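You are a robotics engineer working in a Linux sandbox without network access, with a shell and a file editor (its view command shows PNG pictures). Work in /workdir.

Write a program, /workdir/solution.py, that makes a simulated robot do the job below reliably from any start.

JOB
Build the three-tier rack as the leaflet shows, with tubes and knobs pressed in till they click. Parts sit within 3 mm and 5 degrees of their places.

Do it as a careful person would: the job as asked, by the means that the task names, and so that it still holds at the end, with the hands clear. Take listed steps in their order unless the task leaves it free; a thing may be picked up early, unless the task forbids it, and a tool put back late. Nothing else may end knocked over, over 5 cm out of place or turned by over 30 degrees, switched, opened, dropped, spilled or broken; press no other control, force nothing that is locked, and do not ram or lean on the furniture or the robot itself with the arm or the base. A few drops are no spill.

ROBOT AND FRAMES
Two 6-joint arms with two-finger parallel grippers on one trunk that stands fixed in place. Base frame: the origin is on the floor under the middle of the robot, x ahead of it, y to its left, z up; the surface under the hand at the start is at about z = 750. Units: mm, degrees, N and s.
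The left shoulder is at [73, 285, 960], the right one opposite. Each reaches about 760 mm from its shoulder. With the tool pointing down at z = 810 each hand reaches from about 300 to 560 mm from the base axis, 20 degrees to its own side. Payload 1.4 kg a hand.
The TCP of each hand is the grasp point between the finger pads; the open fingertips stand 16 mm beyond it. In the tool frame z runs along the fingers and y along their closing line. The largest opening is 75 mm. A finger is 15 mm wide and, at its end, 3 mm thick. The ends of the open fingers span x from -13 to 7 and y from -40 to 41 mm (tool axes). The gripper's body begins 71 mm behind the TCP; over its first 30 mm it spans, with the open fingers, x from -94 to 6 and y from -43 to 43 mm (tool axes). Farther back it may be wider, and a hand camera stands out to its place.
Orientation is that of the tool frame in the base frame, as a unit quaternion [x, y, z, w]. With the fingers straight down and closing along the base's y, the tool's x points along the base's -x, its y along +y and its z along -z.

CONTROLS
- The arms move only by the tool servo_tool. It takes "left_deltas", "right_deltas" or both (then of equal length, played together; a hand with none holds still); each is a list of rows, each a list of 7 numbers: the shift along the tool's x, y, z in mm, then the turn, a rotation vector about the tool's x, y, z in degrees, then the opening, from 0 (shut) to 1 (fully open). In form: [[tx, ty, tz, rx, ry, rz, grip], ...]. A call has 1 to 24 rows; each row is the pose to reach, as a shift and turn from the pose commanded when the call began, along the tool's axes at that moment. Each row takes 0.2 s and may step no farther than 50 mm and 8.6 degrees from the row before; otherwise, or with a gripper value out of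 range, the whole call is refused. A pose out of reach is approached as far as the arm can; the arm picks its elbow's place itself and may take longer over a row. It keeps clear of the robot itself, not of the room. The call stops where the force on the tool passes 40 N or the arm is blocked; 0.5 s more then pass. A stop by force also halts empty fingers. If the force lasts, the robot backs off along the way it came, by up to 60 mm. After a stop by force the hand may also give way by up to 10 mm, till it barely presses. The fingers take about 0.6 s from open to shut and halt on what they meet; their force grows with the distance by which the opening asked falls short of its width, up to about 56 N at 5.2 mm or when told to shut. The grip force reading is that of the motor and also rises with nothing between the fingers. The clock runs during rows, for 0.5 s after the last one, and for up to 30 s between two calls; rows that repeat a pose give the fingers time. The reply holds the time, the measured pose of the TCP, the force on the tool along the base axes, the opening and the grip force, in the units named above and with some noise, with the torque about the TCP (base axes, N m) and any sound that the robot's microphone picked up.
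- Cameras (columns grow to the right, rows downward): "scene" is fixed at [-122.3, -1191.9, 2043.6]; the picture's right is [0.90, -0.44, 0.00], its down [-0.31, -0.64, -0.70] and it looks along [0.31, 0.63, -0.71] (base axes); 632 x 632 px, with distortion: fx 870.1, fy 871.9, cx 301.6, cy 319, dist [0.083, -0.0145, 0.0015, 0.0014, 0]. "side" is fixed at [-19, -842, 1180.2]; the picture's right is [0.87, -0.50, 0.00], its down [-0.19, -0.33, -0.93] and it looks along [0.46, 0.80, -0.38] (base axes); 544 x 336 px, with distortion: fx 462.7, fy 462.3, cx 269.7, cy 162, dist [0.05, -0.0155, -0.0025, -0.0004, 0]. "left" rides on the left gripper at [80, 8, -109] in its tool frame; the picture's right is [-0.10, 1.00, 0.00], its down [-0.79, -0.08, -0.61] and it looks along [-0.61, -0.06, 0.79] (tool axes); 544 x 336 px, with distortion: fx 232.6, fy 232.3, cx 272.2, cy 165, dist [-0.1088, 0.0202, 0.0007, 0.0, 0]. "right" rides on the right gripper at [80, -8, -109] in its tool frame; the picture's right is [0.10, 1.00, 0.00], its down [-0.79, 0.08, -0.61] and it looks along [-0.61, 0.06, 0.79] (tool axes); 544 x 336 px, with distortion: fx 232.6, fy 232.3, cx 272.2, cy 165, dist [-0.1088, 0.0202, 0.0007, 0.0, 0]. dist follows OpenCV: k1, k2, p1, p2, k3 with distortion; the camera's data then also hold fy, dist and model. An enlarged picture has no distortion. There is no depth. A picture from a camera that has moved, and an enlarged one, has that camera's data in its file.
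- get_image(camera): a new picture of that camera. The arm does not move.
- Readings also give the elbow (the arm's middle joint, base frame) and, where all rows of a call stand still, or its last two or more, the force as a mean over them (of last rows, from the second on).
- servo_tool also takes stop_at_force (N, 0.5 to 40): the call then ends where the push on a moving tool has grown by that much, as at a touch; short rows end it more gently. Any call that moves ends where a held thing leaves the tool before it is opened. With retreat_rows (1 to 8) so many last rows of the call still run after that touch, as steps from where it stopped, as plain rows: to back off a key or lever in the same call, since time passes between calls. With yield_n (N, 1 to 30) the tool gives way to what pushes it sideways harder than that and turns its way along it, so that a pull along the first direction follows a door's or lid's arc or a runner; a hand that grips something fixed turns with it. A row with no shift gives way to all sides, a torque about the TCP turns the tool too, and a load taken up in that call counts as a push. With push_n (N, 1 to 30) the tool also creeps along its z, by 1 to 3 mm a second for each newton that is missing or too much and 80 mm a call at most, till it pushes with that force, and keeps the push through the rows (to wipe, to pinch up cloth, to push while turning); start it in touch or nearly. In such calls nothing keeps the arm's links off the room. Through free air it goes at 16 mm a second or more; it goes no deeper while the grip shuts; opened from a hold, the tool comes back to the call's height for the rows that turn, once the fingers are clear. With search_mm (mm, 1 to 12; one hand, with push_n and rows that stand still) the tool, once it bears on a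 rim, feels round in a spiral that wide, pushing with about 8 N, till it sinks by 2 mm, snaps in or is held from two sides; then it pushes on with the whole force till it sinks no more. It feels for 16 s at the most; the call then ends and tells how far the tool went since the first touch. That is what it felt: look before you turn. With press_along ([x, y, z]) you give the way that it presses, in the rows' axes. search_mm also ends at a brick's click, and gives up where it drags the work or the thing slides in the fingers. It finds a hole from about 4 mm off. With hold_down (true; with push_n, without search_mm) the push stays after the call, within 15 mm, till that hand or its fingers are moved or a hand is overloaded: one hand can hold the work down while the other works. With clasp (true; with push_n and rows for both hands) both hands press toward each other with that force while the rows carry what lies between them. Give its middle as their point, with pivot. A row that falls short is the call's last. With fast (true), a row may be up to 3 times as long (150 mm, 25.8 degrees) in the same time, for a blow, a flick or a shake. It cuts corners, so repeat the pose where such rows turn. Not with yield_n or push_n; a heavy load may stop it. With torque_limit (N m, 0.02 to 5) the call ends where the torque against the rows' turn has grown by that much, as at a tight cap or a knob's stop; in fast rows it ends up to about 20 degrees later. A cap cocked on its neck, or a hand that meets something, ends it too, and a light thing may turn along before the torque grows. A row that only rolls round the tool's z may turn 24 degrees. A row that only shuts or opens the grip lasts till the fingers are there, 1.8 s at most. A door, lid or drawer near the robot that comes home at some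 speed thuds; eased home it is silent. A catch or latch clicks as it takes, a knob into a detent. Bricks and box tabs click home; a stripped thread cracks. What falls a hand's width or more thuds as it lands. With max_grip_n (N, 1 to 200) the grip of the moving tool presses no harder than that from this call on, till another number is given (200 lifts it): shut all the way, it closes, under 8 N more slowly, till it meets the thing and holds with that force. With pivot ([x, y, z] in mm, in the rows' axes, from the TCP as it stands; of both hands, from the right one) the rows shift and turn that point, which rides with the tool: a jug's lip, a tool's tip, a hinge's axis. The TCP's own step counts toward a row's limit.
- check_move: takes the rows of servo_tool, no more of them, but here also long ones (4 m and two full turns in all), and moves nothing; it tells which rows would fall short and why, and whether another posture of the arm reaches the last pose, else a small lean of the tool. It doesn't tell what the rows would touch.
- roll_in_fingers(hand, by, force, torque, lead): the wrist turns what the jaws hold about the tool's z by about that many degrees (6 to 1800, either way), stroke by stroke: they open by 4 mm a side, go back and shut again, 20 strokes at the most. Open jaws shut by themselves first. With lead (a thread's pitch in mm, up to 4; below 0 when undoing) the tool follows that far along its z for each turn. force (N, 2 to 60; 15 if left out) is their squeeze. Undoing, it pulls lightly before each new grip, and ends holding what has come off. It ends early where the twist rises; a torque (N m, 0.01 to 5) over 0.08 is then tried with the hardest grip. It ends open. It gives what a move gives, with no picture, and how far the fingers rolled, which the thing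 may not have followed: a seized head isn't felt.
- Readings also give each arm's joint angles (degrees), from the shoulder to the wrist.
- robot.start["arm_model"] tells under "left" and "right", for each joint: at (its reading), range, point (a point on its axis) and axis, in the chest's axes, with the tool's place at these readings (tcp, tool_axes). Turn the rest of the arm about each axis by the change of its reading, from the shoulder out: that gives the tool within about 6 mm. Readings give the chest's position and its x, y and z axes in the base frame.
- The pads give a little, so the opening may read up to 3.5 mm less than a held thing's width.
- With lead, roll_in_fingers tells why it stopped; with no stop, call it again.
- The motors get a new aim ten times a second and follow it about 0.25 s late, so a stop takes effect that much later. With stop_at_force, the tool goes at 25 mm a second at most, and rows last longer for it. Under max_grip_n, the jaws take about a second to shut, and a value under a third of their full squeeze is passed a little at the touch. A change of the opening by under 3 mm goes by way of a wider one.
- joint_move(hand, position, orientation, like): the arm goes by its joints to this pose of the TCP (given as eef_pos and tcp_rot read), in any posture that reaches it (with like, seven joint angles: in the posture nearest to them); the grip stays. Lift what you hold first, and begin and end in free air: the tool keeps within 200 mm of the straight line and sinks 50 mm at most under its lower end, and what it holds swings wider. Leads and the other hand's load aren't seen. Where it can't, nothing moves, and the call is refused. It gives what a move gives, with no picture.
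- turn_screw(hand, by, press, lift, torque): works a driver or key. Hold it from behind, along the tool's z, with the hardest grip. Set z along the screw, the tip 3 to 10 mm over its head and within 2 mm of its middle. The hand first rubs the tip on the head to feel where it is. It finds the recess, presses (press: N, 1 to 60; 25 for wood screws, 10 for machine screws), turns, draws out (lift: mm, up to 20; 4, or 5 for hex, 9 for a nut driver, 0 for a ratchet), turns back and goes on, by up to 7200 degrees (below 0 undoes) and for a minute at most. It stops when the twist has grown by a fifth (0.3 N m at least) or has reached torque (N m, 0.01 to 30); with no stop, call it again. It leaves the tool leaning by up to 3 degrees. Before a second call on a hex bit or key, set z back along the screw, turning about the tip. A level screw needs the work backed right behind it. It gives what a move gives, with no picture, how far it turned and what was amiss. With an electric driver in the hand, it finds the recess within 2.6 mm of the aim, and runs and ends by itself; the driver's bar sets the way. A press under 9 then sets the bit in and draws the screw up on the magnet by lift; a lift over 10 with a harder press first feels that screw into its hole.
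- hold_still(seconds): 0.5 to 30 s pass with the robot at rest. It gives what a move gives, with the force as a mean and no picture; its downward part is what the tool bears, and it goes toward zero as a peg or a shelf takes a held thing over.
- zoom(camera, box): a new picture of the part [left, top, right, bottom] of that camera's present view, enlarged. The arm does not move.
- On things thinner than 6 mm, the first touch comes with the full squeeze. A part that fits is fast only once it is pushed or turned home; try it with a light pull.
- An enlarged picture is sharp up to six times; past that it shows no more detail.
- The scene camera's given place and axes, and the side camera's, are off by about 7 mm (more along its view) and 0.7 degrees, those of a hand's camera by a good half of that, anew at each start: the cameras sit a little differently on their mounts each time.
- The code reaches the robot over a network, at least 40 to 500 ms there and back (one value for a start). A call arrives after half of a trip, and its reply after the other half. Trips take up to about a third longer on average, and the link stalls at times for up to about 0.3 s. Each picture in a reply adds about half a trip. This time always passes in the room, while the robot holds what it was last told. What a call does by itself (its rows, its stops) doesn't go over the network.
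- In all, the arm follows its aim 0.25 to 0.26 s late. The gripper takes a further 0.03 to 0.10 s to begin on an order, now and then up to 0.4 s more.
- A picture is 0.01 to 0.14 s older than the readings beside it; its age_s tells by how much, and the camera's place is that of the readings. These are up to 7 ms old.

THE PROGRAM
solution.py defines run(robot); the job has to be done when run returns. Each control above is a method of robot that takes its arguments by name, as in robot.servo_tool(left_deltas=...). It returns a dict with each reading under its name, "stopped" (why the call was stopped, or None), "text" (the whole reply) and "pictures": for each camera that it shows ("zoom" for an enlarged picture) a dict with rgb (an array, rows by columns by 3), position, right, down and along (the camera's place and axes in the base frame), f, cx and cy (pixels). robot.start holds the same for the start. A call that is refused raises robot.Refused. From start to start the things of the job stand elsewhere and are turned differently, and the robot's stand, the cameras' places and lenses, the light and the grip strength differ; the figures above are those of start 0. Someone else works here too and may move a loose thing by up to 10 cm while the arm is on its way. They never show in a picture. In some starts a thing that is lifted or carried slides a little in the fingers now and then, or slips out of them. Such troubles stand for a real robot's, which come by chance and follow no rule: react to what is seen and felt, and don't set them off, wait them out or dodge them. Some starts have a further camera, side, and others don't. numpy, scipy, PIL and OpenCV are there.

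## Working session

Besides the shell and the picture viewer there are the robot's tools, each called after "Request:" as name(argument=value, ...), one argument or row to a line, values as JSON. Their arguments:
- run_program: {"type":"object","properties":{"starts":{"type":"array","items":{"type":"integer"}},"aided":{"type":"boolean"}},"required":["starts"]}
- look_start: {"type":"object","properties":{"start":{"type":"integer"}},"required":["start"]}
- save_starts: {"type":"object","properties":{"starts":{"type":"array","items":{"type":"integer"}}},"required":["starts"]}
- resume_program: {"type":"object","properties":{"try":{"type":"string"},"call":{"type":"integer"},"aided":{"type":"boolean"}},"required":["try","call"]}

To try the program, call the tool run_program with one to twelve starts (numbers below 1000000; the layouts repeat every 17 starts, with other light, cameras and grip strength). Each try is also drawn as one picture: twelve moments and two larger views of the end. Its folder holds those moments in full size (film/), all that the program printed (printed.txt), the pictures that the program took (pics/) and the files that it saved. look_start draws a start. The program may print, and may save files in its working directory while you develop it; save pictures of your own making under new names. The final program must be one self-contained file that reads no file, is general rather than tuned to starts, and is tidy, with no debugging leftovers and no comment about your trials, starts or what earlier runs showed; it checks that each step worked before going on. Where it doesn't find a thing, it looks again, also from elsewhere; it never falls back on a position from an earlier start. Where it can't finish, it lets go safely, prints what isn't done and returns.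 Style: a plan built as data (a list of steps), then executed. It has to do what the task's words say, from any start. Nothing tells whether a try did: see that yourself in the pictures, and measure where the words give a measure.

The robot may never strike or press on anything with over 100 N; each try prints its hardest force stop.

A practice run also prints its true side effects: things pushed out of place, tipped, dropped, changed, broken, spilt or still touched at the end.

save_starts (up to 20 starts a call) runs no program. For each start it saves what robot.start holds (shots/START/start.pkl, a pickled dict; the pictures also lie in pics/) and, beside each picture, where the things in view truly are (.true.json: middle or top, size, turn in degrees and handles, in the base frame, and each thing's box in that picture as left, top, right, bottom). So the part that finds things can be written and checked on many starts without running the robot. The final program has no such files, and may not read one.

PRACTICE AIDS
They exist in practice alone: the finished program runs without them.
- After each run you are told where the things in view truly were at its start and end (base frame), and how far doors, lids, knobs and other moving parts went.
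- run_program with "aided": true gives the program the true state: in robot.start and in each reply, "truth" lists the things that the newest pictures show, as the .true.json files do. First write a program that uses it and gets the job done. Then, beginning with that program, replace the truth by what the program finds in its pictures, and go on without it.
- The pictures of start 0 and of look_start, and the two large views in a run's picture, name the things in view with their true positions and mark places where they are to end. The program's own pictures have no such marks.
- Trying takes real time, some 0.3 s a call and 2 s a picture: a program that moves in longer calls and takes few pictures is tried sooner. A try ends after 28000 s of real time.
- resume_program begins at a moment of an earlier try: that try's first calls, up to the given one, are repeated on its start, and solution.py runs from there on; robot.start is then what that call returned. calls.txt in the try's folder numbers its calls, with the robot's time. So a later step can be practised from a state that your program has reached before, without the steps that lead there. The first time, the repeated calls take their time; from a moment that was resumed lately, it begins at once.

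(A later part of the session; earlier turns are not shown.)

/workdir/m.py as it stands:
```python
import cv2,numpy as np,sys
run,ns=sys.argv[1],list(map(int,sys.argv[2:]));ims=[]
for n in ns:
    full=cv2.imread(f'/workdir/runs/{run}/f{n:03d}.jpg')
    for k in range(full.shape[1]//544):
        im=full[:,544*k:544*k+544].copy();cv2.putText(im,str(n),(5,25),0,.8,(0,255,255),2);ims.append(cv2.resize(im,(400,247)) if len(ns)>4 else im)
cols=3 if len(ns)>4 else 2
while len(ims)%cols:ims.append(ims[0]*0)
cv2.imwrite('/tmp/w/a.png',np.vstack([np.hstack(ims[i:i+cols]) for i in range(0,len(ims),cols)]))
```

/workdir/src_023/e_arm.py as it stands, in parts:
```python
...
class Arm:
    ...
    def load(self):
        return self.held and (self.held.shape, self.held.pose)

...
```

Request:
run_program(
  starts=[60,63,56,54,51,67],
)

```text
start 60: the program ran to its end; ended at 1316 s after 970 calls; force stops 0; side effects: none; picture: runs/024_start60/film.png
truly, at the start (base frame, mm): green bottom tray middle [533.0, 10.0, 773.0], turned 125.0 degrees; pink middle tray middle [540.0, 265.0, 777.0], turned -90.0 degrees; cream top tray middle [338.0, 331.0, 777.0], turned 24.0 degrees; hanging cup middle [374.0, 2.0, 774.0], turned -24.0 degrees; hanging cup middle [277.0, -13.0, 774.0], turned -174.0 degrees; tray divider middle [345.0, -230.0, 781.0], turned -90.0 degrees; tray divider middle [345.0, -300.0, 781.0], turned -90.0 degrees; tray divider middle [345.0, -370.0, 781.0], turned -90.0 degrees; rack tube middle [560.0, -216.0, 808.0], turned 90.0 degrees; rack tube middle [560.0, -272.0, 808.0], turned 90.0 degrees; rack tube middle [560.0, -328.0, 808.0], turned 90.0 degrees; rack tube middle [560.0, -384.0, 808.0], turned 90.0 degrees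; rack tube middle [505.0, -216.0, 808.0], turned 90.0 degrees; rack tube middle [505.0, -272.0, 808.0], turned 90.0 degrees; rack tube middle [505.0, -328.0, 808.0], turned 90.0 degrees; rack tube middle [505.0, -384.0, 808.0], turned 90.0 degrees
truly, at the end (base frame, mm): green bottom tray middle [341.0, 1.0, 773.0], turned 135.0 degrees; pink middle tray middle [340.0, 0.0, 890.0], turned -45.0 degrees; cream top tray middle [340.0, 0.0, 1003.0], turned -44.0 degrees; hanging cup middle [443.0, 508.0, 774.0], turned 30.0 degrees; hanging cup middle [454.0, -120.0, 774.0], turned 121.0 degrees; tray divider middle [341.0, 1.0, 785.0], turned -44.0 degrees; tray divider middle [341.0, 1.0, 898.0], turned -45.0 degrees; tray divider middle [340.0, 0.0, 1011.0], turned -44.0 degrees; rack tube middle [429.0, -32.0, 833.0], turned 126.0 degrees; rack tube middle [375.0, -87.0, 833.0], turned 125.0 degrees; rack tube middle [429.0, -32.0, 946.0], turned 125.0 degrees; rack tube middle [374.0, -87.0, 946.0], turned 126.0 degrees; rack tube middle [308.0, 88.0, 833.0], turned 125.0 degrees; rack tube middle [253.0, 33.0, 833.0], turned 145.0 degrees; rack tube middle [307.0, 88.0, 946.0], turned 145.0 degrees; rack tube middle [252.0, 33.0, 946.0], turned 145.0 degrees
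Starting over: the cup is not between the fingers
Starting over: the fingers did not close on the knob
the left forearm leant on something, up to 7 N
the left forearm leant on something, up to 10 N
Starting over: something holds the left hand back
the left forearm leant on something, up to 9 N
the left forearm leant on something, up to 13 N
Starting over: something holds the left hand back
the left forearm leant on something, up to 13 N
the left forearm leant on something, up to 17 N
Starting over: something holds the left hand back
the left forearm leant on something, up to 14 N
the left forearm leant on something, up to 5 N
the left forearm leant on something, up to 13 N
Starting over: something holds the left hand back
the left forearm leant on something, up to 12 N
the left forearm leant on something, up to 5 N
the left forearm leant on something, up to 4 N
the left forearm leant on something, up to 6 N
the left forearm leant on something, up to 5 N
the left forearm leant on something, up to 15 N
Starting over: something holds the left hand back
the left forearm leant on something, up to 15 N
the left forearm leant on something, up to 12 N
Starting over: something holds the left hand back
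Giving up: the knob did not get to its place
the left forearm leant on something, up to 13 N
the left forearm leant on something, up to 5 N
Not in place: knob (tier 3), cup (tier 3), cup (tier 3)
step 21 calls 970 sim 1316s cpu 229s mem 253

start 63: the program ran to its end; ended at 1373 s after 1047 calls; force stops 0; side effects: none; picture: runs/024_start63/film.png
truly, at the start (base frame, mm): green bottom tray middle [305.0, 123.0, 773.0], turned -49.0 degrees; pink middle tray middle [493.0, 409.0, 777.0], turned -92.0 degrees; cream top tray middle [353.0, 415.0, 777.0], turned -92.0 degrees; hanging cup middle [205.0, 453.0, 780.0], turned -141.0 degrees; hanging cup middle [470.0, 224.0, 774.0], turned -57.0 degrees; tray divider middle [295.0, -80.0, 781.0], turned -90.0 degrees; tray divider middle [295.0, -150.0, 781.0], turned -90.0 degrees; tray divider middle [295.0, -220.0, 781.0], turned -90.0 degrees; rack tube middle [510.0, -66.0, 808.0], turned 90.0 degrees; rack tube middle [510.0, -122.0, 808.0], turned 90.0 degrees; rack tube middle [510.0, -178.0, 808.0], turned 90.0 degrees; rack tube middle [510.0, -234.0, 808.0], turned 90.0 degrees; rack tube middle [455.0, -66.0, 808.0], turned 90.0 degrees; rack tube middle [455.0, -122.0, 808.0], turned 90.0 degrees; rack tube middle [455.0, -178.0, 808.0], turned 90.0 degrees; rack tube middle [455.0, -234.0, 808.0], turned 90.0 degrees
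truly, at the end (base frame, mm): green bottom tray middle [320.0, 83.0, 773.0], turned -31.0 degrees; pink middle tray middle [320.0, 83.0, 890.0], turned 150.0 degrees; cream top tray middle [320.0, 82.0, 1003.0], turned 150.0 degrees; hanging cup middle [204.0, 453.0, 780.0], turned -141.0 degrees; hanging cup middle [240.0, 128.0, 1000.0], turned -30.0 degrees; tray divider middle [319.0, 83.0, 785.0], turned -30.0 degrees; tray divider middle [319.0, 82.0, 898.0], turned -30.0 degrees; tray divider middle [319.0, 82.0, 1011.0], turned -30.0 degrees; rack tube middle [266.0, 160.0, 833.0], turned 139.0 degrees; rack tube middle [227.0, 93.0, 833.0], turned 140.0 degrees; rack tube middle [266.0, 160.0, 946.0], turned 138.0 degrees; rack tube middle [226.0, 92.0, 946.0], turned 179.0 degrees; rack tube middle [414.0, 73.0, 833.0], turned 120.0 degrees; rack tube middle [374.0, 6.0, 833.0], turned 120.0 degrees; rack tube middle [413.0, 73.0, 946.0], turned 119.0 degrees; rack tube middle [374.0, 6.0, 946.0], turned 140.0 degrees
Starting over: the knob is not between the fingers
Starting over: the left arm cannot follow
Starting over: the knob is not where it was
Starting over: there is no way to take a cup to its place
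Starting over: there is no way to take a cup to its place
Starting over: there is no way to take a cup to its place
Starting over: there is no way to take a cup to its place
Starting over: there is no way to take a cup to its place
Starting over: there is no way to take a cup to its place
Starting over: there is no way to take a cup to its place
Giving up: the cup did not get to its place
Not in place: cup (tier 3)
step 23 calls 1047 sim 1373s cpu 243s mem 274

start 56: the program ran to its end; ended at 1434 s after 1044 calls; force stops 0; side effects: none; picture: runs/024_start56/film.png
truly, at the start (base frame, mm): green bottom tray middle [371.0, 50.0, 773.0], turned 139.0 degrees; pink middle tray middle [541.0, 328.0, 777.0], turned -101.0 degrees; cream top tray middle [404.0, 356.0, 777.0], turned -101.0 degrees; hanging cup middle [288.0, 453.0, 782.0], turned 102.0 degrees; hanging cup middle [253.0, 295.0, 782.0], turned -26.0 degrees; tray divider middle [345.0, -180.0, 781.0], turned -90.0 degrees; tray divider middle [345.0, -250.0, 781.0], turned -90.0 degrees; tray divider middle [345.0, -320.0, 781.0], turned -90.0 degrees; rack tube middle [560.0, -166.0, 808.0], turned 90.0 degrees; rack tube middle [560.0, -222.0, 808.0], turned 90.0 degrees; rack tube middle [560.0, -278.0, 808.0], turned 90.0 degrees; rack tube middle [560.0, -334.0, 808.0], turned 90.0 degrees; rack tube middle [505.0, -166.0, 808.0], turned 90.0 degrees; rack tube middle [505.0, -222.0, 808.0], turned 90.0 degrees; rack tube middle [505.0, -278.0, 808.0], turned 90.0 degrees; rack tube middle [505.0, -334.0, 808.0], turned 90.0 degrees
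truly, at the end (base frame, mm): green bottom tray middle [339.0, 4.0, 773.0], turned 149.0 degrees; pink middle tray middle [338.0, 3.0, 890.0], turned 149.0 degrees; cream top tray middle [338.0, 3.0, 1003.0], turned 150.0 degrees; hanging cup middle [258.0, 48.0, 1000.0], turned -30.0 degrees; hanging cup middle [350.0, 183.0, 774.0], turned 89.0 degrees; tray divider middle [338.0, 3.0, 1011.0], turned -30.0 degrees; tray divider middle [339.0, 5.0, 785.0], turned -31.0 degrees; tray divider middle [338.0, 4.0, 898.0], turned -30.0 degrees; rack tube middle [285.0, 81.0, 833.0], turned 120.0 degrees; rack tube middle [245.0, 14.0, 833.0], turned 140.0 degrees; rack tube middle [284.0, 80.0, 946.0], turned 160.0 degrees; rack tube middle [245.0, 13.0, 946.0], turned 140.0 degrees; rack tube middle [432.0, -6.0, 833.0], turned 100.0 degrees; rack tube middle [393.0, -73.0, 833.0], turned 100.0 degrees; rack tube middle [432.0, -6.0, 946.0], turned 120.0 degrees; rack tube middle [392.0, -74.0, 946.0], turned 120.0 degrees
Starting over: the divider is not between the fingers
Giving up: the cup did not get to its place
Not in place: cup (tier 3)
step 23 calls 1044 sim 1434s cpu 149s mem 309

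start 54: the program ran to its end; ended at 1335 s after 967 calls; force stops 0; side effects: none; picture: runs/024_start54/film.png
truly, at the start (base frame, mm): green bottom tray middle [400.0, -97.0, 773.0], turned -80.0 degrees; pink middle tray middle [546.0, 224.0, 777.0], turned -94.0 degrees; cream top tray middle [406.0, 235.0, 777.0], turned -94.0 degrees; hanging cup middle [306.0, 216.0, 782.0], turned -6.0 degrees; hanging cup middle [464.0, 61.0, 774.0], turned 147.0 degrees; tray divider middle [345.0, -280.0, 781.0], turned -90.0 degrees; tray divider middle [345.0, -350.0, 781.0], turned -90.0 degrees; tray divider middle [345.0, -420.0, 781.0], turned -90.0 degrees; rack tube middle [560.0, -266.0, 808.0], turned 90.0 degrees; rack tube middle [560.0, -322.0, 808.0], turned 90.0 degrees; rack tube middle [560.0, -378.0, 808.0], turned 90.0 degrees; rack tube middle [560.0, -434.0, 808.0], turned 90.0 degrees; rack tube middle [505.0, -266.0, 808.0], turned 90.0 degrees; rack tube middle [505.0, -322.0, 808.0], turned 90.0 degrees; rack tube middle [505.0, -378.0, 808.0], turned 90.0 degrees; rack tube middle [505.0, -434.0, 808.0], turned 90.0 degrees
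truly, at the end (base frame, mm): green bottom tray middle [338.0, -7.0, 773.0], turned -45.0 degrees; pink middle tray middle [338.0, -7.0, 890.0], turned 135.0 degrees; cream top tray middle [337.0, -8.0, 1003.0], turned -45.0 degrees; hanging cup middle [272.0, 57.0, 1000.0], turned -45.0 degrees; hanging cup middle [402.0, -73.0, 1000.0], turned 135.0 degrees; tray divider middle [337.0, -7.0, 1011.0], turned -45.0 degrees; tray divider middle [338.0, -7.0, 785.0], turned -45.0 degrees; tray divider middle [338.0, -6.0, 898.0], turned -45.0 degrees; rack tube middle [427.0, -40.0, 833.0], turned 126.0 degrees; rack tube middle [372.0, -95.0, 833.0], turned 125.0 degrees; rack tube middle [426.0, -39.0, 946.0], turned 125.0 degrees; rack tube middle [371.0, -95.0, 946.0], turned 146.0 degrees; rack tube middle [305.0, 81.0, 833.0], turned 145.0 degrees; rack tube middle [250.0, 25.0, 833.0], turned 145.0 degrees; rack tube middle [304.0, 81.0, 946.0], turned 167.0 degrees; rack tube middle [250.0, 25.0, 946.0], turned 167.0 degrees
Starting over: the knob is not between the fingers
The rack is built.
step 24 calls 967 sim 1335s cpu 119s mem 253

start 51: the program ran to its end; ended at 1435 s after 938 calls; force stops 0; side effects: none; picture: runs/024_start51/film.png
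truly, at the start (base frame, mm): green bottom tray middle [500.0, -53.0, 773.0], turned -179.0 degrees; pink middle tray middle [564.0, 156.0, 777.0], turned -84.0 degrees; cream top tray middle [400.0, 215.0, 777.0], turned -90.0 degrees; hanging cup middle [353.0, 70.0, 774.0], turned -169.0 degrees; hanging cup middle [313.0, -79.0, 774.0], turned 114.0 degrees; tray divider middle [345.0, -280.0, 781.0], turned -90.0 degrees; tray divider middle [345.0, -350.0, 781.0], turned -90.0 degrees; tray divider middle [345.0, -420.0, 781.0], turned -90.0 degrees; rack tube middle [560.0, -266.0, 808.0], turned 90.0 degrees; rack tube middle [560.0, -322.0, 808.0], turned 90.0 degrees; rack tube middle [560.0, -378.0, 808.0], turned 90.0 degrees; rack tube middle [560.0, -434.0, 808.0], turned 90.0 degrees; rack tube middle [505.0, -266.0, 808.0], turned 90.0 degrees; rack tube middle [505.0, -322.0, 808.0], turned 90.0 degrees; rack tube middle [505.0, -378.0, 808.0], turned 90.0 degrees; rack tube middle [505.0, -434.0, 808.0], turned 90.0 degrees
truly, at the end (base frame, mm): green bottom tray middle [342.0, -18.0, 773.0], turned 150.0 degrees; pink middle tray middle [341.0, -18.0, 890.0], turned -30.0 degrees; cream top tray middle [341.0, -18.0, 1003.0], turned -30.0 degrees; hanging cup middle [261.0, 28.0, 1000.0], turned -30.0 degrees; hanging cup middle [420.0, -64.0, 1000.0], turned 150.0 degrees; tray divider middle [340.0, -18.0, 1011.0], turned -30.0 degrees; tray divider middle [342.0, -17.0, 785.0], turned -30.0 degrees; tray divider middle [341.0, -17.0, 898.0], turned -30.0 degrees; rack tube middle [287.0, 59.0, 833.0], turned 133.0 degrees; rack tube middle [248.0, -9.0, 833.0], turned 141.0 degrees; rack tube middle [287.0, 58.0, 946.0], turned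 141.0 degrees; rack tube middle [248.0, -9.0, 946.0], turned 162.0 degrees; rack tube middle [435.0, -26.0, 833.0], turned 121.0 degrees; rack tube middle [397.0, -94.0, 833.0], turned 120.0 degrees; rack tube middle [435.0, -27.0, 946.0], turned 121.0 degrees; rack tube middle [396.0, -94.0, 946.0], turned 141.0 degrees
The rack is built.
step 24 calls 938 sim 1435s cpu 103s mem 260

start 67: the program ran to its end; ended at 1322 s after 912 calls; force stops 0; side effects: none; picture: runs/024_start67/film.png
truly, at the start (base frame, mm): green bottom tray middle [392.0, 27.0, 773.0], turned -100.0 degrees; pink middle tray middle [616.0, 358.0, 776.0], turned -13.0 degrees; cream top tray middle [402.0, 321.0, 777.0], turned -89.0 degrees; hanging cup middle [269.0, 395.0, 782.0], turned -169.0 degrees; hanging cup middle [273.0, 155.0, 774.0], turned -120.0 degrees; tray divider middle [345.0, -180.0, 781.0], turned -90.0 degrees; tray divider middle [345.0, -250.0, 781.0], turned -90.0 degrees; tray divider middle [345.0, -320.0, 781.0], turned -90.0 degrees; rack tube middle [560.0, -166.0, 808.0], turned 90.0 degrees; rack tube middle [560.0, -222.0, 808.0], turned 90.0 degrees; rack tube middle [560.0, -278.0, 808.0], turned 90.0 degrees; rack tube middle [560.0, -334.0, 808.0], turned 90.0 degrees; rack tube middle [505.0, -166.0, 808.0], turned 90.0 degrees; rack tube middle [505.0, -222.0, 808.0], turned 90.0 degrees; rack tube middle [505.0, -278.0, 808.0], turned 90.0 degrees; rack tube middle [505.0, -334.0, 808.0], turned 90.0 degrees
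truly, at the end (base frame, mm): green bottom tray middle [360.0, 0.0, 773.0], turned -46.0 degrees; pink middle tray middle [359.0, 0.0, 890.0], turned -46.0 degrees; cream top tray middle [359.0, -1.0, 1003.0], turned 134.0 degrees; hanging cup middle [296.0, 66.0, 1000.0], turned -46.0 degrees; hanging cup middle [423.0, -67.0, 1000.0], turned 134.0 degrees; tray divider middle [360.0, 1.0, 785.0], turned -46.0 degrees; tray divider middle [359.0, 0.0, 1011.0], turned -46.0 degrees; tray divider middle [360.0, 0.0, 898.0], turned -46.0 degrees; rack tube middle [447.0, -34.0, 833.0], turned 104.0 degrees; rack tube middle [272.0, 34.0, 833.0], turned 144.0 degrees; rack tube middle [447.0, -35.0, 946.0], turned 124.0 degrees; rack tube middle [391.0, -89.0, 946.0], turned 125.0 degrees; rack tube middle [328.0, 88.0, 833.0], turned 124.0 degrees; rack tube middle [392.0, -89.0, 833.0], turned 104.0 degrees; rack tube middle [328.0, 88.0, 946.0], turned 144.0 degrees; rack tube middle [272.0, 34.0, 946.0], turned 144.0 degrees
Starting over: something holds the right hand back
Starting over: something holds the right hand back
The rack is built.
step 24 calls 912 sim 1322s cpu 123s mem 292
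```

```bash
cd /workdir; grep -n "STEP\|PICK\|TROUBLE\|LEANT\|EXAM\|site\|part knob" runs/024_start60/log.txt | grep -v "tube\|divider" | cut -c1-200 | awk '!(/LEANT/ && c++>3)' | head -60
```

```text
107:[96 106s] part knob [ 573.5 -131.5  762. ] yaw -0.1 tilt 0.7 bottom 746.4
108:[96 106s] part knob [313.8 -81.6 766.2] yaw 0.1 tilt 0.6 bottom 750.7
109:[96 106s] part knob [ 374.9 -413.6  775.5] yaw -0.1 tilt 1.3 bottom 759.9
117:[96 106s] part knob [ 732.5 -266.7  763.7] yaw -0.1 tilt 0.8 bottom 748.2
121:[96 106s] site [ 340.    0.  796.] 135.0
122:[96 106s] ======== STEP 0 clear_site cup 2
123:[96 106s] PICK cup at [ 372.     3.6  766.5] left cost 5.0 pick [ 365.9    6.7  786. ] hd -23 lean 21 place [ 437.5  508.6  793.5] hd 30 lean 21 TABLE
135:[117 145s] PICK cup at [273.9 -11.7 768. ] right cost 1.2 pick [297.2 -13.  787.2] hd 96 lean 20 place [ 460.9 -138.3  793.5] hd 30 lean 21 TABLE
150:[124 159s] TROUBLE Trouble('the cup is not between the fingers') clear_site|carry_out|pick
151:[124 159s] PICK cup at [272.6  -9.6 771.9] left cost 2.0 pick [294.8  -3.3 791.4] hd -84 lean 21 place [ 278.3 -140.9  793.5] hd -120 lean 21 TABLE
171:[131 173s] PICK cup at [ 345.7    9.   772.3] right cost 1.3 pick [ 369.     7.   791.6] hd 95 lean 21 place [ 460.9 -138.3  793.5] hd 30 lean 21 TABLE
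184:[153 210s] ======== STEP 1 clear_site knob 2
185:[153 210s] PICK knob at [313.8 -81.6 766.2] left cost 2.2 pick [312.4 -79.3 784.7] hd -60 lean 20 place [ 332.8  538.2  785. ] hd 40 lean 21 TABLE
198:[176 272s] ======== STEP 2 found_rack green tray 0
199:[176 272s] PICK green tray at [ 532.1   11.4  773. ] left cost 0.9 pick [ 469.     8.6  783.9] hd -55 lean 12 place [278.4 -14.  783.8] hd -45 lean 12 TABLE
211:[200 305s] ======== STEP 3 lay_ready cup 2
212:[200 305s] ======== STEP 4 lay_ready knob 2
328:[371 507s] ======== STEP 10 fill_seat pink tray 0
329:[371 507s] PICK pink tray at [ 537.1  265.8  773.7] left cost 2.8 pick [ 483.4  235.8  780.7] hd -90 lean 12 place [323.8 -56.9 896.8] hd -45 lean 12 seat
476:[584 759s] ======== STEP 16 fill_seat cream tray 1
477:[584 759s] PICK cream tray at [ 334.7  334.2  778.3] left cost 0.3 pick [ 339.8  394.6  784.5] hd 23 lean 25 place [  397.7    20.5  1009.2] hd -45 lean 26 seat
546:[691 875s] ======== STEP 18 fill_seat knob 2
547:[691 875s] PICK knob at [ 336.7  541.2  769.2] left cost 2.9 pick [ 333.9  538.6  787.3] hd 40 lean 27 place [  304.1    93.3  1042.9] hd -45 lean 26 seat
569:[722 919s] ======== STEP 19 fill_seat knob 2
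570:[722 919s] PICK knob at [ 374.9 -413.6  775.5] right cost 3.1 pick [ 371.2 -411.8  793.3] hd -19 lean 31 place [ 424.7  -32.1 1042.1] hd 35 lean 31 seat
591:[752 956s] ======== STEP 20 fill_seat knob 2
592:[752 956s] PICK knob at [ 573.5 -131.5  762. ] right cost 3.8 pick [ 570.  -132.6  780.1] hd 20 lean 27 place [  251.1    33.   1042.9] hd 75 lean 26 seat
614:[783 996s] ======== STEP 21 fill_seat knob 2
615:[783 996s] PICK knob at [ 732.5 -266.7  763.7] right cost 17.4 pick [ 726.1 -266.5  782.2] hd 0 lean 52 place [ 419.2 -447.9  785. ] hd -20 lean 51 TABLE
622:[796 1023s] TROUBLE Trouble('the fingers did not close on the knob') fill_seat|carry_out|pick|lift
719:[889 1163s] EXAMINED knob [ 658.4 -275.6  758. ] axis 2 tilt 90 True
720:[889 1163s] PICK knob at [ 658.4 -275.6  758. ] right cost 12.1 pick [ 654.  -275.7  767.4] hd 2 lean 38 place [545.1 -64.4 768.4] hd 90 lean 38 TABLE
732:[914 1202s] PICK knob at [546.7 -58.5 758.9] left cost 10.9 pick [546.8 -46.8 767.6] hd -91 lean 45 place [ 330.6  547.6  778.2] hd 120 lean 45 TABLE
737:[924 1227s] LEANT the left forearm leant on something, up to 7 N
738:[925 1228s] LEANT the left forearm leant on something, up to 10 N
739:[925 1228s] TROUBLE Trouble('something holds the left hand back') fill_seat|carry_out|pick|settle
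740:[926 1229s] LEANT the left forearm leant on something, up to 9 N
741:[927 1231s] PICK knob at [546.2 -60.2 760.2] left cost 12.4 pick [546.3 -48.5 768.9] hd -90 lean 45 place [ 330.5  547.4  778.3] hd 122 lean 45 TABLE
745:[934 1245s] LEANT the left forearm leant on something, up to 13 N
746:[934 1245s] TROUBLE Trouble('something holds the left hand back') fill_seat|carry_out|pick|settle
748:[936 1248s] PICK knob at [546.4 -59.7 760.6] left cost 13.5 pick [546.4 -48.  769.4] hd -90 lean 45 place [ 330.4  547.3  778.3] hd 122 lean 44 TABLE
753:[943 1262s] TROUBLE Trouble('something holds the left hand back') fill_seat|carry_out|pick|settle
756:[945 1265s] PICK knob at [546.6 -59.7 761.2] left cost 15.0 pick [546.6 -48.  769.9] hd -90 lean 45 place [ 330.5  547.3  778.3] hd 122 lean 44 TABLE
761:[950 1275s] TROUBLE Trouble('something holds the left hand back') fill_seat|carry_out|pick|settle
764:[952 1279s] PICK knob at [545.6 -60.9 761. ] left cost 16.8 pick [545.7 -49.2 769.7] hd -90 lean 45 place [ 330.5  547.3  778.3] hd 122 lean 44 TABLE
772:[960 1294s] TROUBLE Trouble('something holds the left hand back') fill_seat|carry_out|pick|settle
774:[962 1297s] PICK knob at [546.5 -59.8 761.2] left cost 18.0 pick [546.6 -48.1 770. ] hd -90 lean 45 place [ 330.5  547.3  778.3] hd 122 lean 44 TABLE
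779:[967 1309s] TROUBLE Trouble('something holds the left hand back') fill_seat|carry_out|pick|settle
```

View /workdir/runs/024_start60/film.png

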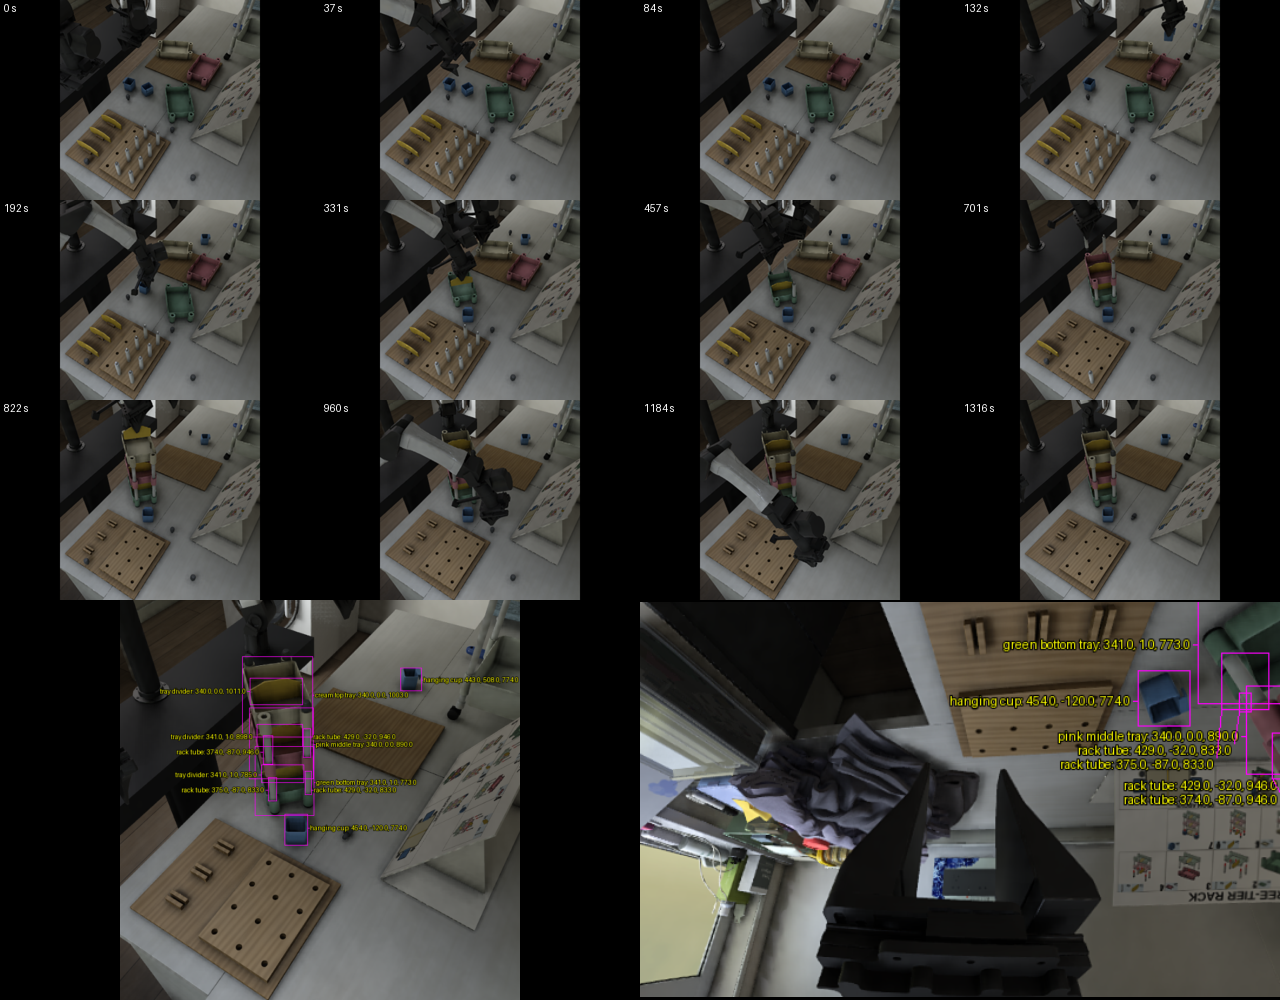

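```bash
cd /workdir; sed -n '615,622p;719,741p' runs/024_start60/log.txt | cut -c1-200; grep -n "" runs/024_start60/calls.txt | sed -n '783,797p' | cut -c1-160
```

```text
[783 996s] PICK knob at [ 732.5 -266.7  763.7] right cost 17.4 pick [ 726.1 -266.5  782.2] hd 0 lean 52 place [ 419.2 -447.9  785. ] hd -20 lean 51 TABLE
[784 1010s] travel right [ 727.4 -268.6  855.8] hd -0 lean 52 miss [-1.3  2.  -8.6]
[785 1011s] grip right 28 27.6 miss [-2.4  2.6 -7.8 -0.3  1.   0.2]
[786 1011s]   fit371 r0 0.03s s1.0 knob 0.91[0.96/68] [ 734.3 -262.5  764.2] col 0.97
[793 1018s]   fit372 r0 0.02s s0.7 knob 0.77[0.81/73] [ 734.1 -261.   764.8] col 0.87
[794 1020s] grip right 0 0.0 miss [-4.1 -1.6 -5.8  0.1  0.9 -0. ]
[795 1021s] grip right 28 27.9 miss [-4.  -1.5 -6.   0.1  0.9 -0. ]
[796 1023s] TROUBLE Trouble('the fingers did not close on the knob') fill_seat|carry_out|pick|lift
[889 1163s] EXAMINED knob [ 658.4 -275.6  758. ] axis 2 tilt 90 True
[889 1163s] PICK knob at [ 658.4 -275.6  758. ] right cost 12.1 pick [ 654.  -275.7  767.4] hd 2 lean 38 place [545.1 -64.4 768.4] hd 90 lean 38 TABLE
[890 1171s] travel right [ 653.9 -276.5  834.5] hd 2 lean 38 miss [ 0.1  0.8 -2.1]
[891 1172s] grip right 38 38.1 miss [ 0.7 -0.1  1.  -0.3  0.2  0.1]
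[892 1172s]   fit590 r0 0.02s s0.9 knob 0.85[0.90/74] [ 655.4 -273.4  758.3] col 0.94
[899 1179s]   fit591 r0 0.02s s0.6 knob 0.89[0.95/65] [ 656.  -273.5  758.8] col 0.67
[900 1181s] grip right 0 16.6 miss [ 0.5 -0.9  1.3  0.1 -0.1 -0.3]
[903 1184s]   fit592 r0 0.02s s0.9 knob 0.80[0.88/40] [ 653.2 -272.5  817.4] col 0.54
[903 1184s] picked True open 16.6 inhand [ 3.2  0.   0.4  0.6 -1.   0. ]
[904 1189s] travel right [543.4 -64.6 829.7] hd 89 lean 39 miss [ 1.6  0.7  0.5]
[905 1189s]   fit593 r0 0.02s s0.5 knob 0.81[0.89/41] [542.3 -64.1 820.4] col 0.70
[910 1196s] grip right 38 37.4 miss [-0.6 -0.9 -1.3 -0.   0.1 -0.1]
[912 1198s]   fit594 r0 0.03s s0.3 knob 0.86[0.91/67] [546.6 -61.  758.9] col 0.91
[914 1202s] PICK knob at [546.7 -58.5 758.9] left cost 10.9 pick [546.8 -46.8 767.6] hd -91 lean 45 place [ 330.6  547.6  778.2] hd 120 lean 45 TABLE
[915 1213s] travel right [ 278.3 -363.3 1004.3] hd -15 lean 26 miss [-0.2  0.1 -1.6]
[916 1217s] travel left [548.9 -50.6 835.4] hd -91 lean 45 miss [-2.2  3.8 -2.8]
[917 1219s] grip left 38 38.4 miss [-2.3  2.8 -4.2  0.2  0.6 -0.1]
[918 1219s]   fit595 r0 0.03s s1.2 knob 0.83[0.88/63] [546.2 -62.7 760.2] col 0.84
[924 1227s] LEANT the left forearm leant on something, up to 7 N
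[925 1228s] LEANT the left forearm leant on something, up to 10 N
[925 1228s] TROUBLE Trouble('something holds the left hand back') fill_seat|carry_out|pick|settle
[926 1229s] LEANT the left forearm leant on something, up to 9 N
[927 1231s] PICK knob at [546.2 -60.2 760.2] left cost 12.4 pick [546.3 -48.5 768.9] hd -90 lean 45 place [ 330.5  547.4  778.3] hd 122 lean 45 TABLE
783:783 996.4 s zoom
784:784 1009.5 s servo_tool
785:785 1010.7 s servo_tool
786:786 1010.8 s zoom
787:787 1012.7 s servo_tool
788:788 1013.7 s servo_tool
789:789 1015.5 s servo_tool
790:790 1016.5 s servo_tool
791:791 1017.5 s servo_tool
792:792 1018.5 s servo_tool
793:793 1018.6 s zoom
794:794 1019.9 s servo_tool
795:795 1021.1 s servo_tool
796:796 1023.2 s servo_tool
797:797 1026.3 s servo_tool
```

```bash
cd /workdir; python3 m.py 024_start60 371 372 595; cat > /tmp/w/calls.py <<'E'
import pickle,sys,numpy as np
np.set_printoptions(precision=1,suppress=True,linewidth=170)
run,a,b,hand=sys.argv[1],int(sys.argv[2]),int(sys.argv[3]),sys.argv[4]
f=open(f'/workdir/runs/{run}/rec.pkl','rb');i=0
while i<=b:
    name,kw,d=pickle.load(f)
    if i>=a and hand+'_eef_pos' in d:print(i,name,len(kw.get(hand+'_deltas',[])),d[hand+'_eef_pos'],'F',d.get(hand+'_force'),'q',d[hand+'_joint angles'],d[hand+'_opening'],d.get('heard',''),d.get('stopped') or '')
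    i+=1
E
python3 /tmp/w/calls.py 024_start60 784 796 right;python3 /tmp/w/calls.py 024_start60 916 926 left
```

```text
784 servo_tool 22 [731.3, -269.9, 846.2] F [-0.3, -0.3, 0.6] q [3.3, 69.4, 0.0, 38.0, 23.4, 93.8, 3.7] 35.3  
785 servo_tool 2 [732.4, -270.5, 845.3] F [0.3, 0.2, 1.7] q [3.2, 69.3, 0.0, 38.8, 22.3, 93.8, 3.7] 27.6  
787 servo_tool 6 [732.4, -261.8, 800.7] F [0.5, -0.2, 1.4] q [4.0, 72.9, 0.0, 41.5, 16.3, 94.2, 4.1] 27.6  
788 servo_tool 2 [732.0, -264.0, 796.7] F [-2.8, 0.3, 2.0] q [3.8, 73.2, 0.0, 41.7, 16.1, 93.9, 3.7] 27.6  
789 servo_tool 6 [731.0, -264.9, 772.3] F [-2.4, 0.3, 1.8] q [3.7, 76.0, 0.0, 41.5, 14.1, 93.9, 3.7] 27.6  
790 servo_tool 2 [730.5, -261.0, 770.7] F [5.9, -0.1, -1.6] q [4.0, 75.5, 0.0, 43.0, 12.7, 93.6, 4.0] 27.6  
791 servo_tool 2 [729.5, -264.9, 769.7] F [-0.2, -0.5, -1.5] q [3.7, 75.8, 0.0, 42.3, 13.6, 94.0, 3.8] 27.6  
792 servo_tool 2 [735.5, -261.8, 781.1] F [2.4, 0.3, -2.1] q [4.0, 75.5, 0.0, 41.3, 13.3, 94.1, 3.8] 27.6  
794 servo_tool 2 [736.3, -261.6, 781.7] F [-0.6, -0.4, -1.4] q [4.0, 75.6, 0.0, 40.9, 13.5, 94.1, 3.8] 0.0  
795 servo_tool 2 [736.2, -261.7, 781.9] F [0.9, 0.5, -2.2] q [4.0, 75.5, 0.0, 41.1, 13.4, 94.1, 3.8] 27.9  
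796 servo_tool 8 [731.1, -261.9, 835.7] F [-1.5, -0.3, -2.7] q [4.0, 70.9, 0.0, 37.2, 23.4, 94.1, 3.8] 27.9  
916 servo_tool 18 [549.1, -60.3, 838.4] F [-1.2, 0.9, -0.3] q [29.7, 68.8, 0.0, 35.6, 47.0, 53.8, -51.3] 35.7  
917 servo_tool 2 [549.2, -59.2, 839.8] F [-0.4, -0.5, -0.1] q [29.6, 68.9, 0.0, 35.2, 47.6, 53.8, -51.3] 38.4  
919 servo_tool 6 [545.5, -61.9, 797.2] F [-3.9, 2.3, 1.4] q [30.3, 69.6, 0.0, 43.3, 38.7, 54.9, -51.4] 38.4  
920 servo_tool 2 [544.0, -57.0, 786.1] F [5.4, -2.3, -1.7] q [30.0, 69.6, 0.0, 45.6, 37.0, 55.1, -51.4] 38.4  
921 servo_tool 2 [542.6, -60.1, 792.0] F [-1.7, 2.0, -0.9] q [30.3, 69.2, 0.0, 44.9, 37.8, 54.8, -51.2] 38.4  
922 servo_tool 2 [548.8, -60.0, 796.3] F [3.7, -3.1, -1.2] q [30.0, 68.9, 0.0, 45.1, 36.6, 54.8, -51.7] 38.4  
923 servo_tool 6 [548.2, -60.7, 781.4] F [-0.5, -0.4, 1.3] q [30.0, 69.4, 0.0, 47.8, 32.9, 54.8, -51.6] 38.4  
924 servo_tool 2 [546.4, -62.4, 781.5] F [-9.4, 5.6, 2.6] q [30.3, 69.6, 0.0, 47.2, 33.6, 55.1, -51.3] 38.4  
925 servo_tool 2 [549.2, -60.9, 783.5] F [-10.6, 5.4, 3.1] q [30.0, 69.8, 0.0, 46.5, 34.0, 54.9, -51.2] 38.4  
926 servo_tool 3 [550.7, -62.3, 788.9] F [5.9, -2.1, -0.1] q [30.1, 69.6, 0.0, 45.8, 34.4, 54.9, -51.2] 38.4  
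```

View /tmp/w/a.png

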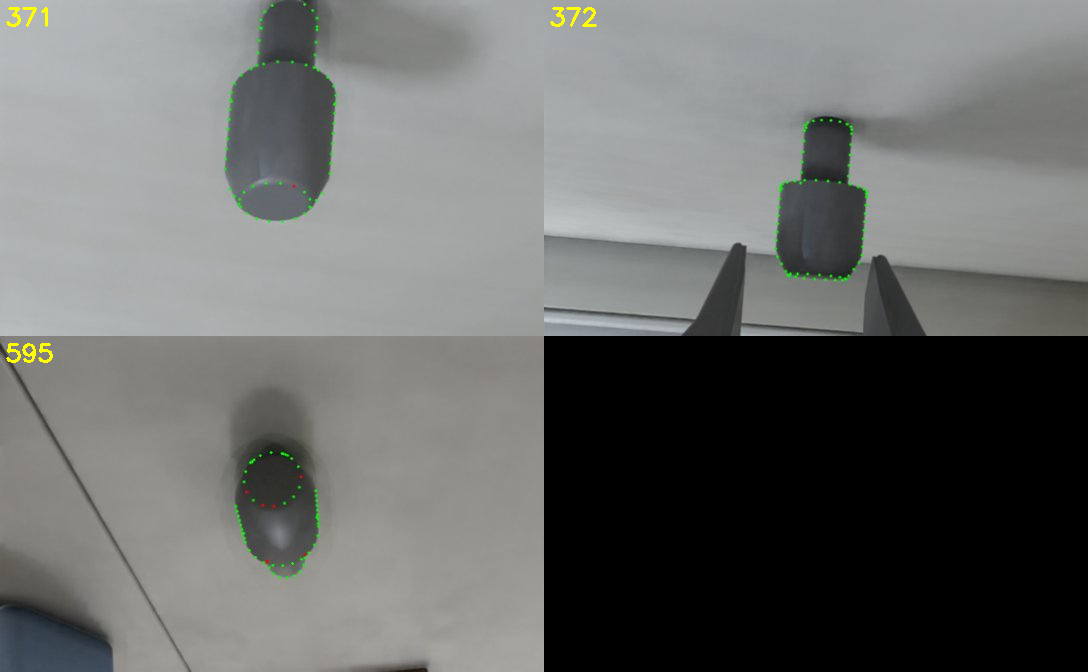

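```bash
cd /workdir; for r in 63 56; do echo == $r; grep -n "STEP [0-4] \|STEP 2[23]\|PICK cup\|PICK knob\|TROUBLE\|LEANT\|EXAM\|site\|part cup" runs/024_start$r/log.txt | cut -c1-185 | head -42; done
```

```text
== 63
112:[88 102s] part cup [ 470.7  224.2  766.5] yaw -56.4 tilt 0.9 bottom 742.2
114:[88 102s] part cup [ 194.6  457.5  774.6] yaw -140.8 tilt 12.6 bottom 746.8
116:[88 102s] site [ 320.   80.  796.] 150.0
117:[88 102s] ======== STEP 0 clear_site cup 2
118:[88 102s] ======== STEP 1 clear_site knob 2
119:[88 102s] ======== STEP 2 found_rack green tray 0
132:[112 134s] ======== STEP 3 lay_ready cup 2
133:[112 134s] ======== STEP 4 lay_ready knob 2
134:[112 134s] PICK knob at [641.  -77.3 763.4] right cost 5.3 pick [638.1 -82.1 780.2] hd 61 lean 44 place [ 512.2  145.2  783.3] hd 60 lean 44 TABLE
147:[137 202s] PICK knob at [427.5 -35.7 768.3] left cost 4.6 pick [427.  -32.1 786.2] hd -80 lean 29 place [ 556.1  121.4  784.4] hd -20 lean 31 TABLE
536:[682 854s] PICK knob at [ 515.8  152.8  768.3] left cost 2.7 pick [ 512.3  153.8  786.4] hd -20 lean 26 place [  411.2    72.5  1042.7] hd -30 lean 26 seat
551:[689 870s] TROUBLE Trouble('the knob is not between the fingers') fill_seat|carry_out|pick
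552:[689 870s] PICK knob at [ 563.1  120.3  767.1] left cost 3.0 pick [ 559.5  121.7  785.2] hd -20 lean 27 place [  411.2    72.5  1042.7] hd -30 lean 26 seat
556:[693 878s] TROUBLE Trouble('the left arm cannot follow') fill_seat|carry_out|pick|slide|follow|send
557:[693 878s] PICK knob at [ 516.6  151.1  766.3] left cost 3.4 pick [ 514.7  154.1  784.4] hd -60 lean 26 place [  411.2    72.5  1042.7] hd -30 lean 26 seat
571:[698 885s] TROUBLE Trouble('the knob is not where it was') fill_seat|carry_out|pick|locate
608:[711 900s] EXAMINED knob [ 560.3  223.9  756. ] axis -126 tilt 89 True
609:[711 900s] PICK knob at [ 562.1  119.1  767.2] left cost 3.3 pick [ 560.   122.3  785.3] hd -61 lean 27 place [  411.2    72.5  1042.7] hd -30 lean 26 seat
632:[745 946s] PICK knob at [ 509.7   81.7  764. ] left cost 3.6 pick [ 508.9   85.   782.2] hd -80 lean 26 place [  263.3   158.5  1041.7] hd -30 lean 26 seat
654:[775 981s] PICK knob at [572.3 -80.9 767. ] right cost 3.6 pick [568.  -82.2 784.7] hd 21 lean 32 place [  372.7     0.7  1042.2] hd 50 lean 31 seat
678:[811 1021s] PICK knob at [ 560.3  223.9  756. ] left cost 9.9 pick [ 553.5  214.4  764.7] hd 54 lean 45 place [ 369.3  217.5  778.3] hd 60 lean 44 TABLE
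690:[834 1062s] PICK knob at [ 366.   211.   770.2] left cost 2.2 pick [ 363.   212.   788.5] hd -20 lean 25 place [  222.9    90.6  1041.6] hd -30 lean 26 seat
722:[867 1104s] ======== STEP 22 fill_seat cup 2
723:[867 1104s] PICK cup at [ 470.7  224.2  766.5] left cost 6.1 pick [ 457.8  243.9  785.3] hd -56 lean 36 place [  219.5   138.5  1017.9] hd -30 lean 37 seat
750:[908 1151s] ======== STEP 23 fill_seat cup 2
751:[908 1151s] TROUBLE Trouble('there is no way to take a cup to its place') fill_seat|choose
767:[923 1178s] TROUBLE Trouble('there is no way to take a cup to its place') fill_seat|choose
782:[937 1201s] TROUBLE Trouble('there is no way to take a cup to its place') fill_seat|choose
801:[952 1222s] TROUBLE Trouble('there is no way to take a cup to its place') fill_seat|choose
816:[966 1247s] TROUBLE Trouble('there is no way to take a cup to its place') fill_seat|choose
827:[979 1269s] TROUBLE Trouble('there is no way to take a cup to its place') fill_seat|choose
904:[1032 1346s] TROUBLE Trouble('there is no way to take a cup to its place') fill_seat|choose
== 56
114:[87 114s] part cup [ 251.7  292.   779.3] yaw -25.7 tilt 0.4 bottom 755.2
120:[87 114s] part cup [ 284.3  456.7  778.1] yaw 102.4 tilt 0.5 bottom 753.9
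122:[87 114s] site [ 340.    0.  796.] 150.0
123:[87 114s] ======== STEP 0 clear_site cup 2
124:[87 114s] ======== STEP 1 clear_site knob 2
125:[87 114s] ======== STEP 2 found_rack green tray 0
148:[105 145s] ======== STEP 3 lay_ready cup 2
149:[105 145s] ======== STEP 4 lay_ready knob 2
166:[112 164s] TROUBLE Trouble('the divider is not between the fingers') fill_seat|carry_out|pick
533:[576 756s] PICK knob at [ 316.2 -114.8  765.3] right cost 5.1 pick [ 313.9 -119.1  782.6] hd 60 lean 37 place [ 431.9  -11.  1041.4] hd 50 lean 37 seat
557:[609 801s] PICK knob at [493.  -94.5 763.1] right cost 4.6 pick [490.8 -98.2 780.9] hd 60 lean 31 place [  285.4    73.4  1041.6] hd 70 lean 31 seat
580:[639 845s] PICK knob at [ 344. -280.  771.] right cost 4.7 pick [ 343.4 -276.6  789.2] hd -80 lean 26 place [ 394.2  -77.  1042.1] hd 30 lean 26 seat
606:[678 895s] PICK knob at [ 695.1 -207.3  761.5] right cost 9.0 pick [ 689.4 -207.3  778.2] hd 0 lean 45 place [  246.5     4.2  1040.9] hd 70 lean 44 seat
650:[714 956s] ======== STEP 22 fill_seat cup 2
651:[714 956s] PICK cup at [ 284.3  456.7  778.1] left cost 7.5 pick [ 289.4  434.   796.8] hd 102 lean 31 place [  242.3    59.4  1019.3] hd -30 lean 31 seat
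677:[753 1012s] ======== STEP 23 fill_seat cup 2
678:[753 1012s] PICK cup at [ 251.7  292.   779.3] left cost 37.4 pick [ 249.1  293.4  799.3] hd -26 lean 8 place [ 454.4  511.   793.9] hd 120 lean 8 TABLE
690:[772 1046s] PICK cup at [ 452.5  514.5  774.8] left cost 35.1 pick [ 460.8  492.6  794. ] hd 30 lean 21 place [ 345.9  161.2  793.5] hd 0 lean 21 TABLE
702:[790 1077s] PICK cup at [ 350.9  184.8  772.4] left cost 35.2 pick [ 347.3  161.8  791.7] hd 1 lean 21 place [ 345.9  161.2  793.5] hd 0 lean 21 TABLE
714:[808 1102s] PICK cup at [ 351.6  185.3  772.3] left cost 35.2 pick [ 347.9  162.3  791.6] hd 1 lean 21 place [ 345.9  161.2  793.5] hd 0 lean 21 TABLE
726:[826 1128s] PICK cup at [ 350.5  183.9  772.2] left cost 35.2 pick [ 346.6  160.9  791.5] hd -0 lean 21 place [ 345.9  161.2  793.5] hd 0 lean 21 TABLE
738:[844 1152s] PICK cup at [ 351.4  184.1  772.1] left cost 35.2 pick [ 347.7  161.1  791.5] hd 1 lean 21 place [ 345.9  161.2  793.5] hd 0 lean 21 TABLE
750:[862 1178s] PICK cup at [ 351.2  184.5  772.2] left cost 35.2 pick [ 347.5  161.5  791.5] hd 1 lean 21 place [ 345.9  161.2  793.5] hd 0 lean 21 TABLE
762:[880 1203s] PICK cup at [ 351.1  183.9  772. ] left cost 35.2 pick [ 347.4  160.9  791.3] hd 0 lean 21 place [ 345.9  161.2  793.5] hd 0 lean 21 TABLE
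774:[898 1228s] PICK cup at [ 351.2  185.6  772.3] left cost 35.2 pick [ 347.4  162.6  791.6] hd 0 lean 21 place [ 345.9  161.2  793.5] hd 0 lean 21 TABLE
786:[916 1253s] PICK cup at [ 351.1  183.8  772.3] left cost 35.2 pick [ 347.2  160.8  791.6] hd 0 lean 21 place [ 345.9  161.2  793.5] hd 0 lean 21 TABLE
798:[934 1278s] PICK cup at [ 351.4  184.1  772.3] left cost 35.2 pick [ 347.7  161.1  791.7] hd 0 lean 21 place [ 345.9  161.2  793.5] hd 0 lean 21 TABLE
810:[952 1303s] PICK cup at [ 351.2  184.   772.3] left cost 35.2 pick [ 347.3  161.   791.6] hd 0 lean 21 place [ 345.9  161.2  793.5] hd 0 lean 21 TABLE
822:[970 1328s] PICK cup at [ 351.2  183.6  772.1] left cost 35.2 pick [ 347.3  160.6  791.4] hd 0 lean 21 place [ 345.9  161.2  793.5] hd 0 lean 21 TABLE
834:[988 1353s] PICK cup at [ 350.6  184.8  772.3] left cost 35.2 pick [ 346.7  161.9  791.7] hd 0 lean 21 place [ 345.9  161.2  793.5] hd 0 lean 21 TABLE
846:[1006 1378s] PICK cup at [ 350.6  183.9  772.1] left cost 35.2 pick [ 346.9  160.9  791.4] hd 0 lean 21 place [ 345.9  161.2  793.5] hd 0 lean 21 TABLE
858:[1024 1403s] PICK cup at [ 351.1  184.   772.2] left cost 35.2 pick [ 347.3  161.   791.6] hd 0 lean 21 place [ 345.9  161.2  793.5] hd 0 lean 21 TABLE
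```

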